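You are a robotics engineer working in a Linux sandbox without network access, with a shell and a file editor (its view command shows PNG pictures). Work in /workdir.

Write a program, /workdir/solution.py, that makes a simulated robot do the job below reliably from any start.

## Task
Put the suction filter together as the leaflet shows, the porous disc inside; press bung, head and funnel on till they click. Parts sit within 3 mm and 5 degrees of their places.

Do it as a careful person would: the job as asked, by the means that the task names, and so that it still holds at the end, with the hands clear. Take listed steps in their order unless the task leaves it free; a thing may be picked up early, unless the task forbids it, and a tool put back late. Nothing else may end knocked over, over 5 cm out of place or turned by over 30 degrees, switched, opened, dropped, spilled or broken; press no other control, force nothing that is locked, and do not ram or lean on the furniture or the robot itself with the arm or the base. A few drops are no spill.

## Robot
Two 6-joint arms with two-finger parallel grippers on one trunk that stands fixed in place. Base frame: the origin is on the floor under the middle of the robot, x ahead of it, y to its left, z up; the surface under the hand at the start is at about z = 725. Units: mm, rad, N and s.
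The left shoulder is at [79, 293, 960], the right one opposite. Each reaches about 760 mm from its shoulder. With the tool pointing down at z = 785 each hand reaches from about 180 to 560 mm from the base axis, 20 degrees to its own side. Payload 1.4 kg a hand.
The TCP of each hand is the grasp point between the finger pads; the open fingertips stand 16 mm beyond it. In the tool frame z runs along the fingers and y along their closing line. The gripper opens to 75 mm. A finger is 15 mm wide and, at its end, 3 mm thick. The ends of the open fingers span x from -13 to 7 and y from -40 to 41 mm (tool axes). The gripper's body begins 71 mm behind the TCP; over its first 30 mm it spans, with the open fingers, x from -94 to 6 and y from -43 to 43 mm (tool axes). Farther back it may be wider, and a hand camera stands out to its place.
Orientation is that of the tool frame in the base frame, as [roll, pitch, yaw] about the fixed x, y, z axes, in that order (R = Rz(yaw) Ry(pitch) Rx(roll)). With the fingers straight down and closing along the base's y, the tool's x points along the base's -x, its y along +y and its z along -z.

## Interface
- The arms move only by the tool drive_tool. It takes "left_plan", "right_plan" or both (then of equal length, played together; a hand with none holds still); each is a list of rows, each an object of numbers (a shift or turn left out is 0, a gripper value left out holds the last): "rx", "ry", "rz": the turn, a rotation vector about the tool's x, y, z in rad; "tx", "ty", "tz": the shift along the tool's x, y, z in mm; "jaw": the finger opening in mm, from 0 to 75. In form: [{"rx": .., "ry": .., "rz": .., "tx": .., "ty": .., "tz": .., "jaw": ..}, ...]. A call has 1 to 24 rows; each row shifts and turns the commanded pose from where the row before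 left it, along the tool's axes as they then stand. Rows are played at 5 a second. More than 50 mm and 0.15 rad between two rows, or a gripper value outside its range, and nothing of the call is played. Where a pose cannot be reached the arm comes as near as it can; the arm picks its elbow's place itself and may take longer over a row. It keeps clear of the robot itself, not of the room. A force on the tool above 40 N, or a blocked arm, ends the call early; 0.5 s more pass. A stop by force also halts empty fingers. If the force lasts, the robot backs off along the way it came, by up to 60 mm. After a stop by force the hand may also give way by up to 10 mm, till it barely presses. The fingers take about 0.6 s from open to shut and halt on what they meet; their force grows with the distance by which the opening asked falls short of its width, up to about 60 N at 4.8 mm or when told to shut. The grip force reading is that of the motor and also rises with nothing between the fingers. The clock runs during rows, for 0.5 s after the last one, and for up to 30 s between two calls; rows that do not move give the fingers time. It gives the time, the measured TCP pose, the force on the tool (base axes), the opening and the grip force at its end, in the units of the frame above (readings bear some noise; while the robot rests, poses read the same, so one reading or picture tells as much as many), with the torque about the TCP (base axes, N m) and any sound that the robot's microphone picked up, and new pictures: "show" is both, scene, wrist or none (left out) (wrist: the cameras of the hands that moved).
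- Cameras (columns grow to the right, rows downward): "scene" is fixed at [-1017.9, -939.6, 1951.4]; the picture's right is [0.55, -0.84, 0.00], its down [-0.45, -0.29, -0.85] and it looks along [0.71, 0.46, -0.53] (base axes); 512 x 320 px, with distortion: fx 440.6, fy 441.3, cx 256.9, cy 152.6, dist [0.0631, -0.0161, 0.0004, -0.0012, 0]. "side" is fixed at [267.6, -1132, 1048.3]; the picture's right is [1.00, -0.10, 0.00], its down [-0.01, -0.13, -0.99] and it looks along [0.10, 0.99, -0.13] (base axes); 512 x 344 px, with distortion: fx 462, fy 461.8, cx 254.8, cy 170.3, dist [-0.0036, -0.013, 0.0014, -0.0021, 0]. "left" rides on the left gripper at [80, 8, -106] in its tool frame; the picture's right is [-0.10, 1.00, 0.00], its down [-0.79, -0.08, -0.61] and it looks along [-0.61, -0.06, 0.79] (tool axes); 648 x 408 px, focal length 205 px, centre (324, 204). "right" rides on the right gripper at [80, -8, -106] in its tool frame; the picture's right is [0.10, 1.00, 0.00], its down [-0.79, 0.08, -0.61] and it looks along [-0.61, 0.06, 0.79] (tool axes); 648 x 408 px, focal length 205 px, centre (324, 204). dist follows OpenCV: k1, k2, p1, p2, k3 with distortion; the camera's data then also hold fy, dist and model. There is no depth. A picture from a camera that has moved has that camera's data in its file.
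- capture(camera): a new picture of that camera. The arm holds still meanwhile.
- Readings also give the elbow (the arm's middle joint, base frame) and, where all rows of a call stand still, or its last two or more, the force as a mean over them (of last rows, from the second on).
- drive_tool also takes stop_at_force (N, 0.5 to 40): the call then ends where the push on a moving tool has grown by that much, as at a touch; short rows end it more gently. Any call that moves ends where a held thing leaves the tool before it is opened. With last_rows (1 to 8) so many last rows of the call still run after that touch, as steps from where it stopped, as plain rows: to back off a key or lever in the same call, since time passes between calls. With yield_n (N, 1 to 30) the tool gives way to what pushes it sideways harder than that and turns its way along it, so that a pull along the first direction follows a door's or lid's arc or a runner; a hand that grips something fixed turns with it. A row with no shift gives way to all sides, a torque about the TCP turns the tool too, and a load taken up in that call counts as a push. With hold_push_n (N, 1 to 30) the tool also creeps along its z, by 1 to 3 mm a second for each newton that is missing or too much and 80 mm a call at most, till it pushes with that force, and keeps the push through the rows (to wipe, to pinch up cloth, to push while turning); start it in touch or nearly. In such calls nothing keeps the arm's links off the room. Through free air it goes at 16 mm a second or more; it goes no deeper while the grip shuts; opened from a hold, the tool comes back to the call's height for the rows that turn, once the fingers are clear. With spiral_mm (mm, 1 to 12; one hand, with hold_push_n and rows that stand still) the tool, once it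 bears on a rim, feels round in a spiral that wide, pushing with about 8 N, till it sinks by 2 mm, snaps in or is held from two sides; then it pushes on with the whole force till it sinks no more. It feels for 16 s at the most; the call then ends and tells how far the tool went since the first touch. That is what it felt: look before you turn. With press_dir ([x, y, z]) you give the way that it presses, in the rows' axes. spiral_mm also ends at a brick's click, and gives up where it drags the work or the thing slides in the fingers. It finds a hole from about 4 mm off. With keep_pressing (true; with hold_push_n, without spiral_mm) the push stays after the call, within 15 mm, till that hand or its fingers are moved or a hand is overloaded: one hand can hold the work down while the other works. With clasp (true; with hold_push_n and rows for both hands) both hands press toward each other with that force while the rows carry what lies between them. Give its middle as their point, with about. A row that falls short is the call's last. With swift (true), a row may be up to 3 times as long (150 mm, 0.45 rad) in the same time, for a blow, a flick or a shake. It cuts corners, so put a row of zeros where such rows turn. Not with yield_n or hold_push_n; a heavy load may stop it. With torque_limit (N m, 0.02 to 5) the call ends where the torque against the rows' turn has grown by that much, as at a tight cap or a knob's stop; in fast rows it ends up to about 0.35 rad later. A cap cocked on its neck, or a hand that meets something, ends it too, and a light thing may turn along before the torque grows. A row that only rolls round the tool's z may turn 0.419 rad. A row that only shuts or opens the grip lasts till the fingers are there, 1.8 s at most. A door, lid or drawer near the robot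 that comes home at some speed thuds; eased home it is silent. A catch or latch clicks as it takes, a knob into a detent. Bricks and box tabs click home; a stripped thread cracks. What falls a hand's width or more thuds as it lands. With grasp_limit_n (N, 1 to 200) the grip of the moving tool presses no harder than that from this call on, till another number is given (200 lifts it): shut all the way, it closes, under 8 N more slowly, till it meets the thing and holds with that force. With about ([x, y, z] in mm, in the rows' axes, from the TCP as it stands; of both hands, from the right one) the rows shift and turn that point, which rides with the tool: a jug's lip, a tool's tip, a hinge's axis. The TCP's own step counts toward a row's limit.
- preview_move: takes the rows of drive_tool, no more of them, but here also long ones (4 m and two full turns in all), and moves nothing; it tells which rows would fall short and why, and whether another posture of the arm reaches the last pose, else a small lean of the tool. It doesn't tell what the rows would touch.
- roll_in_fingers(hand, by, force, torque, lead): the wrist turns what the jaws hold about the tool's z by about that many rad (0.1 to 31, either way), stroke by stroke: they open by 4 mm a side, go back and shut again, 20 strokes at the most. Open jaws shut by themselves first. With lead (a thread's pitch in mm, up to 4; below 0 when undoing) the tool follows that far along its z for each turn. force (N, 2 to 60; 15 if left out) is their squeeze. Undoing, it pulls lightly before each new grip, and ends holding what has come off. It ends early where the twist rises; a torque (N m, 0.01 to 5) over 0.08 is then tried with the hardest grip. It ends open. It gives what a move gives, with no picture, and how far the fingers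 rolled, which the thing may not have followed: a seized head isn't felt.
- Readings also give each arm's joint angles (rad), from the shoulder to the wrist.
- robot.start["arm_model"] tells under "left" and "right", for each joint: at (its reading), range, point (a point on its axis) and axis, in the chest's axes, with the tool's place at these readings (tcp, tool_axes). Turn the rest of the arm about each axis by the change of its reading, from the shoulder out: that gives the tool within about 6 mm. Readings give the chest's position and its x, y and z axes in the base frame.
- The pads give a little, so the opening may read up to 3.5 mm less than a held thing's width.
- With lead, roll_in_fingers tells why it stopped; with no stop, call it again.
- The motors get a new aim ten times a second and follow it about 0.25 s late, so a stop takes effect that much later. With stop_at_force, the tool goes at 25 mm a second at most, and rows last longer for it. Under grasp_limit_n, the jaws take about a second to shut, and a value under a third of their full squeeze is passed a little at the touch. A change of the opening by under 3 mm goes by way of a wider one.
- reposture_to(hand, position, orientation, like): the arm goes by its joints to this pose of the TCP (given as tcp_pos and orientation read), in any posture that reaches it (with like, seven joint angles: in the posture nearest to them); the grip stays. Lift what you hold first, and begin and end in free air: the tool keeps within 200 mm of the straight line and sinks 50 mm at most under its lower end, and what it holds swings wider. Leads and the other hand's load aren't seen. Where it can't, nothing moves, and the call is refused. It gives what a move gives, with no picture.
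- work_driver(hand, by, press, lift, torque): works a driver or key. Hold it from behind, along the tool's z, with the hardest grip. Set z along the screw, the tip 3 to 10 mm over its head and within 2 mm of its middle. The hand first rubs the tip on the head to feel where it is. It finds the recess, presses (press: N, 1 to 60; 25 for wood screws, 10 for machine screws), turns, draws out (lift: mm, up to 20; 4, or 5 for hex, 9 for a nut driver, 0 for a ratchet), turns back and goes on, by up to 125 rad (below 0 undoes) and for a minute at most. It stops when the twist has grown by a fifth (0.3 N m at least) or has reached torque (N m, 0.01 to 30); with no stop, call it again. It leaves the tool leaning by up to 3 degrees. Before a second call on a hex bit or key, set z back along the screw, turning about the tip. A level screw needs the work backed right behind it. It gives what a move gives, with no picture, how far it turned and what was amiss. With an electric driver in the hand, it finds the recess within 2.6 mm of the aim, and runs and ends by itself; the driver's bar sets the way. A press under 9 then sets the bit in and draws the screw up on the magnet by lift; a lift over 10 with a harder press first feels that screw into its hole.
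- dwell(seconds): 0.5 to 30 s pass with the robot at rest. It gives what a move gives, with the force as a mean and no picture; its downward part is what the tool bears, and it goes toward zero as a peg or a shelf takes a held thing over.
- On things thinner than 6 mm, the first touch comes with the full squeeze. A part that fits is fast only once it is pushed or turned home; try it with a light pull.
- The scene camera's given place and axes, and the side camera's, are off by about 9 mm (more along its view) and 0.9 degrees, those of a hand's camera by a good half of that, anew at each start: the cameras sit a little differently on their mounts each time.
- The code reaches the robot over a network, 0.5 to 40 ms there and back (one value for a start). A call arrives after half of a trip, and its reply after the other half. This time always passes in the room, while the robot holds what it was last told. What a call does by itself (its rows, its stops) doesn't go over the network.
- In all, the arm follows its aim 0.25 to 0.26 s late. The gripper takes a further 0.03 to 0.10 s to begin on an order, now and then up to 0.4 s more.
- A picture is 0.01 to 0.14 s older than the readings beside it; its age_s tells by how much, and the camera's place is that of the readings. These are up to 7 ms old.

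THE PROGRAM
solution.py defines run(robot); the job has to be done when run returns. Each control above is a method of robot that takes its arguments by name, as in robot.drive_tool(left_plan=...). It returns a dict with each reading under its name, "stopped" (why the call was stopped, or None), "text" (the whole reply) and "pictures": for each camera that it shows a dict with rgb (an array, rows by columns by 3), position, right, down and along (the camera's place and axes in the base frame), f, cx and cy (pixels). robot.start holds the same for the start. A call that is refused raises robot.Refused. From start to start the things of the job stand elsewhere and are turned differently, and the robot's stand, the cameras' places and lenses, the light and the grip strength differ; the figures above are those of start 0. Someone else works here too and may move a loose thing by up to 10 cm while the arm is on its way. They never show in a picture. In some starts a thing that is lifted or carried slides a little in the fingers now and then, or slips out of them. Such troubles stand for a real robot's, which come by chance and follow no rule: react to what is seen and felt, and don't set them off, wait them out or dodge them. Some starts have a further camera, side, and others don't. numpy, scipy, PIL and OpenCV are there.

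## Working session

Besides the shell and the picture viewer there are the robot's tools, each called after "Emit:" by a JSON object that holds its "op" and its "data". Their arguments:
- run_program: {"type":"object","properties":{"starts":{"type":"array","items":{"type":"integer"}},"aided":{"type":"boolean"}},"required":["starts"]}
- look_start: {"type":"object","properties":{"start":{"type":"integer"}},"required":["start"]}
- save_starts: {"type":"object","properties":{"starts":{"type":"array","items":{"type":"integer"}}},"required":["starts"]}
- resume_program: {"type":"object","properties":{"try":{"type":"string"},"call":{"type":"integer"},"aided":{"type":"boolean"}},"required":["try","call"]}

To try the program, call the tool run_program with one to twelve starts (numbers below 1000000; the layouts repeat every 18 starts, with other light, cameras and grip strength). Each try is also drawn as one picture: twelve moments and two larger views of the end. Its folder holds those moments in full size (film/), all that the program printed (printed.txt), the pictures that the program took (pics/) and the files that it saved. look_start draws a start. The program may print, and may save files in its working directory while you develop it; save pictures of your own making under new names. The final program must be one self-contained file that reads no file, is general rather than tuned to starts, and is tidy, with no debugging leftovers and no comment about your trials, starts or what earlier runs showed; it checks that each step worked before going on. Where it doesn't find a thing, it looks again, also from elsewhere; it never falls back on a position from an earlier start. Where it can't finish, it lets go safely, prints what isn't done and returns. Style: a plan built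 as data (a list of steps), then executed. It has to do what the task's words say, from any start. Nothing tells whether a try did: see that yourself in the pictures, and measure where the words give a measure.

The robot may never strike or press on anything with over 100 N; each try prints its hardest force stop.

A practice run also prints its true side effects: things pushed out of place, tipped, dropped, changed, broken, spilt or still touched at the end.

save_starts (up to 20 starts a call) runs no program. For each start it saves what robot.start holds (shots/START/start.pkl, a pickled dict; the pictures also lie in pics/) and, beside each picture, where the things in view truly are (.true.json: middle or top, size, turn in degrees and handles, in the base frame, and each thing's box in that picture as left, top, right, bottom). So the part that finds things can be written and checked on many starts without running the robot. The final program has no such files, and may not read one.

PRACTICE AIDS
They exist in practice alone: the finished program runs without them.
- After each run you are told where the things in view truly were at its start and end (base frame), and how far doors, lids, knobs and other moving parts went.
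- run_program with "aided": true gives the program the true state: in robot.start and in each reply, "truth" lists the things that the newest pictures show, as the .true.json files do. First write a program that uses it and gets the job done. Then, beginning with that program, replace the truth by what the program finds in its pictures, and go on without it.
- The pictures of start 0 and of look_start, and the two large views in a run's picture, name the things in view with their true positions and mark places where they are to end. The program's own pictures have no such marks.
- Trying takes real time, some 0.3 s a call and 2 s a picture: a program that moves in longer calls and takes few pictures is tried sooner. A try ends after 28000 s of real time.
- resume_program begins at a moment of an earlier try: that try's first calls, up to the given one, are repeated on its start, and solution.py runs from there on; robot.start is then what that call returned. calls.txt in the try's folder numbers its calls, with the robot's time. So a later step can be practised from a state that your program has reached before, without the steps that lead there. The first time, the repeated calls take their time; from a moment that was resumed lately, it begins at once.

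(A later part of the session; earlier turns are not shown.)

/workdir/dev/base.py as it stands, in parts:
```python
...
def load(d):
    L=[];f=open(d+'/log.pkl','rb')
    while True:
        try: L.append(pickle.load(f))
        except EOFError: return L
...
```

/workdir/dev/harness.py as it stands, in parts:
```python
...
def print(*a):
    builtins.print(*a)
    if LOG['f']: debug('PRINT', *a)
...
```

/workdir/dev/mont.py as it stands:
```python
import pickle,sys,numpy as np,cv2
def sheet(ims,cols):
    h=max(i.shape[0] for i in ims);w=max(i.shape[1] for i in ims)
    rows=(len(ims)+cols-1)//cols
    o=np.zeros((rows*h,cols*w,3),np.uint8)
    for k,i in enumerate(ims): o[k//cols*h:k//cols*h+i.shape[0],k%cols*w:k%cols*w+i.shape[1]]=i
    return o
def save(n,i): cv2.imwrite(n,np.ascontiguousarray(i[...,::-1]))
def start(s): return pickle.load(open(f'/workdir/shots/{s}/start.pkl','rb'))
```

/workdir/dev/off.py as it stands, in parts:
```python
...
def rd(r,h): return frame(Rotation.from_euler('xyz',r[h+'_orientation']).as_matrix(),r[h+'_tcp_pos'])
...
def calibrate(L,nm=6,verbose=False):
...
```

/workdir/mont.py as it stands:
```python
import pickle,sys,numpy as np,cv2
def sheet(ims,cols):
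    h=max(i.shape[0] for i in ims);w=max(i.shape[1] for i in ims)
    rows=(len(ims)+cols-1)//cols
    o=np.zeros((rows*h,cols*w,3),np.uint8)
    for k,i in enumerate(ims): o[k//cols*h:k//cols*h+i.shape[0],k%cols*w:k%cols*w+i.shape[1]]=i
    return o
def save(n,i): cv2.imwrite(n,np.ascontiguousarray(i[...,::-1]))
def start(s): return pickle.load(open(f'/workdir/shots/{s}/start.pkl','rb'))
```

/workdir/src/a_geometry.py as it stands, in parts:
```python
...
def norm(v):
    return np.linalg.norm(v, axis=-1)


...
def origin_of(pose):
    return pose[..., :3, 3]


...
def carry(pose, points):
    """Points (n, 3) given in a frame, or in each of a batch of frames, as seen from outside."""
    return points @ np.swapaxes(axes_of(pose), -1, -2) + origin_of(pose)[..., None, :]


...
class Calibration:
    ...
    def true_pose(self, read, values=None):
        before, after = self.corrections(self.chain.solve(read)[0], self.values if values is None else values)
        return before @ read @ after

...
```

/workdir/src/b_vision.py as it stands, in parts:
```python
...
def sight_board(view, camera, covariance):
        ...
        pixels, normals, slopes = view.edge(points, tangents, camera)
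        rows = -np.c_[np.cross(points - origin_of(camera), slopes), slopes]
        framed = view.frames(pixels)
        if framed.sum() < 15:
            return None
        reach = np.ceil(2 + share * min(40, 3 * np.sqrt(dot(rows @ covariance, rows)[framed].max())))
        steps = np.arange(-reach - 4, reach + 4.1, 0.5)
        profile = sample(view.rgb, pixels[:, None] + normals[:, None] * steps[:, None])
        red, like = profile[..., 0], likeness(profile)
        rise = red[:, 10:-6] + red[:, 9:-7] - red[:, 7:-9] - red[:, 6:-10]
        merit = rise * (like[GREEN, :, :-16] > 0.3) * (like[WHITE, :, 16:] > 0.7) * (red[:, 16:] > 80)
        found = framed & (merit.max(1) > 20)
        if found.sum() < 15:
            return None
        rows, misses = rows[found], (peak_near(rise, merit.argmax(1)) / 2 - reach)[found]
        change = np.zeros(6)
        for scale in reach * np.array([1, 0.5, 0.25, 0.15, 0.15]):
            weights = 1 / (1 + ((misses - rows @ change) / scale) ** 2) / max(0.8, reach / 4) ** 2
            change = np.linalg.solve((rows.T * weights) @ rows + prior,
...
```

Emit:
{"op": "resume_program", "data": {"try": "010_start13", "call": 61, "aided": true}}

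```text
start 13: the program ran to its end; ended at 129 s after 28 calls; force stops 0; side effects: none; picture: runs/013_start13/film.png
truly, at the start (base frame, mm): porous disc middle [297.0, 137.0, 735.0], turned 133.0 degrees; funnel lid middle [351.0, -165.0, 747.0], turned -143.0 degrees; rubber bung middle [507.0, 217.0, 747.0], turned 104.0 degrees; filter head middle [317.0, -70.0, 761.0], turned -163.0 degrees; filter funnel middle [447.0, 108.0, 770.0], turned 77.0 degrees; filter set board middle [430.0, -10.0, 743.0], turned -90.0 degrees; suction foot middle [457.0, -10.0, 762.0], turned -90.0 degrees
truly, at the end (base frame, mm): porous disc middle [297.0, 137.0, 735.0], turned 132.0 degrees; funnel lid middle [351.0, -165.0, 747.0], turned -143.0 degrees; rubber bung middle [455.0, -10.0, 790.0], turned 153.0 degrees; filter head middle [317.0, -70.0, 761.0], turned -163.0 degrees; filter funnel middle [447.0, 108.0, 770.0], turned 77.0 degrees; suction foot middle [457.0, -10.0, 762.0], turned -90.0 degrees; filter set board middle [430.0, -10.0, 743.0], turned -90.0 degrees; suction filter leaflet middle [740.0, -31.0, 858.0], turned -95.0 degrees; folded teal t-shirt middle [424.0, -569.0, 754.0], turned -89.0 degrees; folded teal t-shirt middle [441.0, -564.0, 734.0], turned -91.0 degrees
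0 [450.9, -12.9, 810.4] [-1.95, 2.54, 1.51] 52.7    [776.0, 806.0]
-12 [450.9, -12.1, 807.4] [-0.49, 1.23, 17.02] 53.1    [775.0, 805.0]
-14 [450.8, -12.0, 807.0] [0.21, 1.1, 19.72] 52.7    [775.0, 805.0]
-16 [450.4, -12.5, 806.6] [-2.08, 2.98, 20.68] 53.1    [775.0, 805.0]
-18 [450.4, -12.3, 806.2] [-1.11, 2.13, 24.0] 52.5    [775.0, 805.0]
-20 [450.2, -12.4, 805.5] [-3.04, 4.19, 26.05] 52.7    [775.0, 805.0]
-22 [450.5, -11.9, 805.1] [-3.18, 3.35, 27.68] 53.3    [775.0, 805.0]
-24 [449.2, -11.3, 803.7] [-3.22, 3.3, 28.59] 52.7    [775.0, 805.0]
-26 [448.8, -10.8, 801.7] [-2.96, 3.15, 29.25] 53.0    [775.0, 805.0]
-28 [448.1, -10.3, 799.9] [-2.55, 2.9, 29.82] 52.9    [775.0, 805.0]
-10 [450.8, -13.0, 807.9] [-3.4, 4.62, 12.25] 53.1    [775.0, 805.0]
-4 [451.2, -12.7, 809.0] [-0.65, 1.79, 6.89] 52.7    [775.0, 805.0]
0 [451.4, -13.1, 809.7] [-1.55, 2.25, 2.51] 52.9    [775.0, 805.0]
2 [451.6, -13.3, 810.9] [-2.63, 3.28, 0.29] 53.1    [776.0, 805.0]
3 [451.6, -13.4, 811.6] [-3.22, 3.14, -0.53] 52.5    [777.0, 806.0]
4 [451.4, -13.4, 812.2] [-2.65, 2.54, -0.7] 52.9    [777.0, 807.0]
5 [451.5, -13.4, 812.7] [-2.36, 2.57, -1.05] 52.6    [778.0, 807.0]
6 [451.9, -13.1, 813.3] [0.36, 0.06, -0.91] 52.7    [778.0, 807.0]
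7 [451.9, -12.7, 814.2] [0.51, -0.06, -1.11] 53.0    [779.0, 808.0]
8 [451.8, -13.1, 815.0] [-1.26, 1.48, -1.63] 52.8    [780.0, 809.0]
10 [451.4, -13.1, 816.6] [-0.47, 1.13, -1.86] 52.8    [781.0, 810.0]
12 [452.0, -13.2, 819.1] [-0.75, 0.75, -1.37] 52.5    [783.0, 813.0]
0 [451.2, -12.5, 811.7] [-0.02, 0.27, 1.22] 53.2    [777.0, 807.0]
0 [450.7, -11.9, 810.6] [-2.0, 1.78, 0.51] 0.0    [776.0, 805.0]
22 [451.2, -12.6, 827.7] [0.53, -0.56, -1.46] 0.0    [776.0, 805.0]
22 [451.7, -12.9, 829.2] [-0.52, 0.51, -1.28] 0.1    [776.0, 805.0]
10 [450.0, -12.2, 822.6] [0.13, 0.44, 2.12] 0.1  ['heard: snap'] {'heard': 'snap'} [775.0, 804.0]
25 [451.5, -13.1, 831.9] [-0.16, 0.44, -1.52] 0.0    [775.0, 804.0]
```

```bash
cd /workdir && cat > solution.py <<'EOF'
import numpy as np
from scipy.spatial.transform import Rotation
def run(robot):
    r = robot.start
    S = {'R': Rotation.from_euler('xyz', r['left_orientation']).as_matrix()}
    def go(d, w=(0, 0, 0), jaw=None, **k):
        n = int(np.linalg.norm(d) // 3 + 1)
        t = S['R'].T @ np.array(d) / n; v = S['R'].T @ np.radians(w) / n
        S['R'] = Rotation.from_rotvec(np.radians(w)).as_matrix() @ S['R']
        r = robot.drive_tool(left_plan=[dict(tx=t[0], ty=t[1], tz=t[2], rx=v[0], ry=v[1], rz=v[2], **({} if jaw is None else {'jaw': jaw}))] * n + [{'tx': 0}] * 4, about=[0, 0, 14], **k)
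        tr = [x for x in r.get('truth') or [] if x['name'] == 'rubber bung'][0]
        print(d, w, r['left_tcp_pos'], np.degrees(r['left_orientation']).round(1), r.get('left_mean force'), r['left_ft_torque'], r['stopped'] or '', r.get('heard', ''), tr['centre'], tr['foot_top_z'], tr['tilt'], tr['yaw'])
        return r.get('heard')
    Z = (0, 0, 0)
    for d, w in [((0, 0, -7), Z), (Z, (2, 0, 0)), (Z, (-4, 0, 0)), (Z, (2, 2, 0)), (Z, (0, -4, 0)), (Z, (0, 2, 0)), ((2, 0, 0), Z), ((-4, 0, 0), Z), ((2, 2, 0), Z), ((0, -4, 0), Z), ((0, 2, 0), Z), (Z, (0, 0, 10)), (Z, (0, 0, 10)), (Z, (0, 0, -20))]:
        if go(d, w): break
    go((0, 0, 5))
    for i in range(10):
        if go((0, 0, 1)): break
EOF
```

```text
(no output)
```

Emit:
{"op": "resume_program", "data": {"try": "010_start13", "call": 61, "aided": true}}

```text
start 13: the program crashed; ended at 97 s after 12 calls; force stops 0; side effects: filter foot is still touched; filter bung is still touched; picture: runs/014_start13/film.png
truly, at the start (base frame, mm): porous disc middle [297.0, 137.0, 735.0], turned 133.0 degrees; funnel lid middle [351.0, -165.0, 747.0], turned -143.0 degrees; rubber bung middle [507.0, 217.0, 747.0], turned 104.0 degrees; filter head middle [317.0, -70.0, 761.0], turned -163.0 degrees; filter funnel middle [447.0, 108.0, 770.0], turned 77.0 degrees; filter set board middle [430.0, -10.0, 743.0], turned -90.0 degrees; suction foot middle [457.0, -10.0, 762.0], turned -90.0 degrees
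truly, at the end (base frame, mm): porous disc middle [297.0, 137.0, 735.0], turned 133.0 degrees; funnel lid middle [351.0, -165.0, 747.0], turned -143.0 degrees; rubber bung middle [455.0, -11.0, 790.0], turned 153.0 degrees; filter head middle [317.0, -70.0, 761.0], turned -163.0 degrees; filter funnel middle [447.0, 108.0, 770.0], turned 77.0 degrees; suction foot middle [457.0, -10.0, 762.0], turned -90.0 degrees; filter set board middle [430.0, -10.0, 743.0], turned -90.0 degrees; suction filter leaflet middle [740.0, -31.0, 858.0], turned -95.0 degrees; folded teal t-shirt middle [424.0, -569.0, 754.0], turned -89.0 degrees; folded teal t-shirt middle [441.0, -564.0, 734.0], turned -91.0 degrees; sieve set board middle [655.0, -10.0, 424.0], turned -90.0 degrees
(0, 0, -7) (0, 0, 0) [451.1, -12.4, 808.5] [-179.8   15.1  143.9] [-1.38, 2.28, 10.21] [-0.07, 0.15, -0.01]   [455.0, -10.0, 790.0] [775.0, 805.0] 1 153.0
(0, 0, 0) (2, 0, 0) [451.0, -13.0, 808.7] [178.8  14.4 143.4] [-3.55, 4.1, 10.36] [-0.13, 0.15, -0.01]   [455.0, -11.0, 791.0] [775.0, 806.0] 2 153.0
(0, 0, 0) (-4, 0, 0) [452.0, -10.6, 808.2] [-179.4   16.5  144.4] [0.49, -0.93, 12.75] [0.25, -0.09, 0.06]   [455.0, -10.0, 790.0] [775.0, 805.0] 1 153.0
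(0, 0, 0) (2, 2, 0) [452.9, -11.8, 808.3] [-179.5   14.   144.3] [-4.39, 3.32, 9.03] [0.08, -0.42, -0.1]   [455.0, -11.0, 790.0] [775.0, 805.0] 1 153.0
(0, 0, 0) (0, -4, 0) [450.6, -12.6, 808.7] [179.1  16.8 143.8] [1.32, 0.63, 12.71] [-0.12, 0.23, 0.01]   [455.0, -11.0, 791.0] [775.0, 806.0] 2 153.0
(0, 0, 0) (0, 2, 0) [451.1, -12.5, 808.2] [-179.7   15.6  144.3] [-3.63, 4.05, 9.67] [-0.03, 0.03, 0.03]   [455.0, -10.0, 790.0] [775.0, 805.0] 0 153.0
(2, 0, 0) (0, 0, 0) [452.3, -12.0, 808.2] [-179.7   15.2  144.4] [-4.3, 3.55, 9.45] [-0.01, 0.05, 0.01]   [455.0, -10.0, 790.0] [775.0, 805.0] 0 153.0
(-4, 0, 0) (0, 0, 0) [450.9, -12.7, 808.6] [-179.7   15.9  144.3] [2.1, 0.11, 12.81] [-0.05, 0.17, -0.01]   [455.0, -10.0, 790.0] [775.0, 805.0] 0 153.0
(2, 2, 0) (0, 0, 0) [451.6, -12.0, 808.2] [-179.7   15.9  144.4] [-3.75, 3.44, 9.77] [-0.08, 0.07, 0.02]   [455.0, -10.0, 790.0] [775.0, 805.0] 0 153.0
(0, -4, 0) (0, 0, 0) [451.3, -13.4, 808.3] [-179.7   15.4  144.2] [-3.29, 4.67, 9.42] [-0.12, 0.13, -0.01]   [455.0, -11.0, 790.0] [775.0, 805.0] 0 153.0
(0, 2, 0) (0, 0, 0) [451.5, -13.0, 808.4] [-179.7   15.4  144.3] [2.05, -0.31, 12.11] [-0.08, 0.17, -0.01]   [455.0, -11.0, 790.0] [775.0, 805.0] 0 153.0
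Traceback (most recent call last):
  File "solution.py", line 16, in run
    if go(d, w): break
       ~~^^^^^^
  File "solution.py", line 10, in go
    r = robot.drive_tool(left_plan=[dict(tx=t[0], ty=t[1], tz=t[2], rx=v[0], ry=v[1], rz=v[2], **({} if jaw is None else {'jaw': jaw}))] * n + [{'tx': 0}] * 4, about=[0, 0, 14], **k)
Refused: row 1 steps farther than a row can; nothing moved
```

```bash
cd /workdir/dev && cat > t11.py <<'EOF'
from off import *
L=load('../runs/010_start13')[:76]
V,C,board=calibrate(L,nm=3)
c=C['left']
for v in V['left']: print(v.i, origin_of(v.tool), origin_of(c.true_pose(v.read)), carry(v.tool,FINGERTIP)[:,2], origin_of(v.mount))
for i in (41,42,61,62,63,64,69):
    p=c.true_pose(rd(L[i][2],'left')); print(i,carry(p,FINGERTIP)[:,2], p[2,1]*22, L[i][2]['left_wrist_force'])
EOF
python t11.py
```

```text
0 [-102.15  227.48  280.4 ] [-102.52  227.6   280.16] [264.32 265.52] [  81.33    8.09 -109.91]
3 [-114.06  320.93  219.79] [-113.69  320.09  219.78] [203.76 204.82] [  81.33    8.09 -109.91]
9 [-102.68  116.35  233.19] [-101.57  117.23  233.34] [216.45 219.99] [  81.33    8.09 -109.91]
17 [ 66.34 221.93 115.48] [ 66.66 222.5  115.85] [ 98.66 102.81] [  81.33    8.09 -109.91]
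24 [ 77.82 227.97  52.07] [ 78.1  228.98  52.15] [35.24 39.58] [  81.33    8.09 -109.91]
29 [ 13.57 202.69 113.35] [ 13.1  201.67 113.49] [ 96.52 100.75] [  81.33    8.09 -109.91]
36 [ 14.15 193.58  54.12] [ 13.65 193.01  53.87] [37.29 41.59] [  81.33    8.09 -109.91]
40 [ 10.77 194.45  43.02] [ 10.53 194.87  42.36] [26.19 30.45] [  81.33    8.09 -109.91]
44 [  9.74 196.08  57.8 ] [ 10.17 196.15  58.25] [40.97 45.17] [  81.33    8.09 -109.91]
47 [ 25.3    2.49 125.24] [ 25.64   3.01 124.46] [108.43 112.52] [  81.33    8.09 -109.91]
51 [ 26.35   1.13 108.39] [ 26.05   0.84 108.93] [91.55 95.91] [  81.33    8.09 -109.91]
55 [ 23.39   1.74 105.44] [ 22.69   1.45 105.22] [88.61 92.85] [  81.33    8.09 -109.91]
74 [ 20.7    1.73 121.65] [ 20.59   1.46 122.36] [104.82 109.05] [  81.33    8.09 -109.91]
41 [25.84 30.1 ] -0.08127823050070006 [-0.6, -0.8, -0.3]
42 [25.46 29.74] 0.027785177162727794 [-0.2, 0.3, 2.7]
61 [68.51 72.77] 0.1278070141924233 [-1.9, 3.4, 1.8]
62 [68.1  72.36] 0.15285388061409724 [-2.2, 1.8, 2.8]
63 [67.3  71.54] 0.1509747225493258 [-1.6, 1.4, 8.3]
64 [66.9  71.15] 0.12606734730834307 [1.3, 0.5, 10.4]
69 [64.91 69.2 ] 0.08910252409374947 [-0.9, 0.5, 22.0]
```

```bash
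cd /workdir/dev && cat t8.py && cp ../src/b_vision.py /tmp/b_orig.py && sed -i 's/red, like = profile\[..., 0\], likeness(profile)/red, like = profile[..., 0] ** 2 \/ 200, likeness(profile)/; s/(red\[:, 16:\] > 80)/(red[:, 16:] > 32)/' ../src/b_vision.py && python t11.py | tail -12
```

```text
from off import *
FIX=[(FOOT.shape,frame(origin=FOOT_AT))]
runs=sys.argv[1:] or [f'008_start{s}' for s in (0,1,2,4,5,6,7,8,9,10,12,15)]+[f'004_start{s}' for s in (3,11,13,14)]
if len(runs)==1: VERBOSE[0]=1
for d in runs:
    L=load('../runs/'+d); L=L[:-4] if d[:3]=='004' else L
    V,C,b=calibrate(L); T=truth_of(L); views=V['left'][:5]+V['right'][:5]
    others=list(FIX); out=[]
    for part in (BUNG,LID,HEAD,FUNNEL,DISC):
        t=time.time(); p,sc=detect(part,views,others)
        if p is None: out.append(part.name+' NONE'); continue
        e=part.shape.middle(p)-tpos(T,part.name); tl=angle_between(axis_of(p),UP)/DEG-T[NAMES[part.name]]['tilt']
        out.append(f"{part.name} {sc:.2f} e{norm(e):.1f} t{tl:.0f} {time.time()-t:.1f}s"+(' BAD' if norm(e)>4 or abs(tl)>8 else ''))
        if sc>BORNE_OUT: others.append((part.shape,p))
    print(d,' | '.join(out))
44 [  9.67 195.82  57.55] [ 10.1  195.85  58.02] [40.72 44.91] [  81.33    8.09 -109.91]
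47 [ 25.51   2.24 124.91] [ 25.89   2.76 124.13] [108.1  112.17] [  81.33    8.09 -109.91]
51 [ 26.52   0.93 108.09] [ 26.24   0.62 108.62] [91.26 95.6 ] [  81.33    8.09 -109.91]
55 [ 23.56   1.52 105.17] [ 22.87   1.24 104.91] [88.34 92.56] [  81.33    8.09 -109.91]
74 [ 20.91   1.47 121.31] [ 20.82   1.23 122.03] [104.49 108.69] [  81.33    8.09 -109.91]
41 [25.66 29.91] -0.07560643070858276 [-0.6, -0.8, -0.3]
42 [25.28 29.55] 0.03333778715450463 [-0.2, 0.3, 2.7]
61 [68.25 72.5 ] 0.11973045927412654 [-1.9, 3.4, 1.8]
62 [67.85 72.09] 0.14477777342484938 [-2.2, 1.8, 2.8]
63 [67.04 71.28] 0.14290611670619854 [-1.6, 1.4, 8.3]
64 [66.65 70.88] 0.11800548302900657 [1.3, 0.5, 10.4]
69 [64.67 68.94] 0.0810110520868687 [-0.9, 0.5, 22.0]
```

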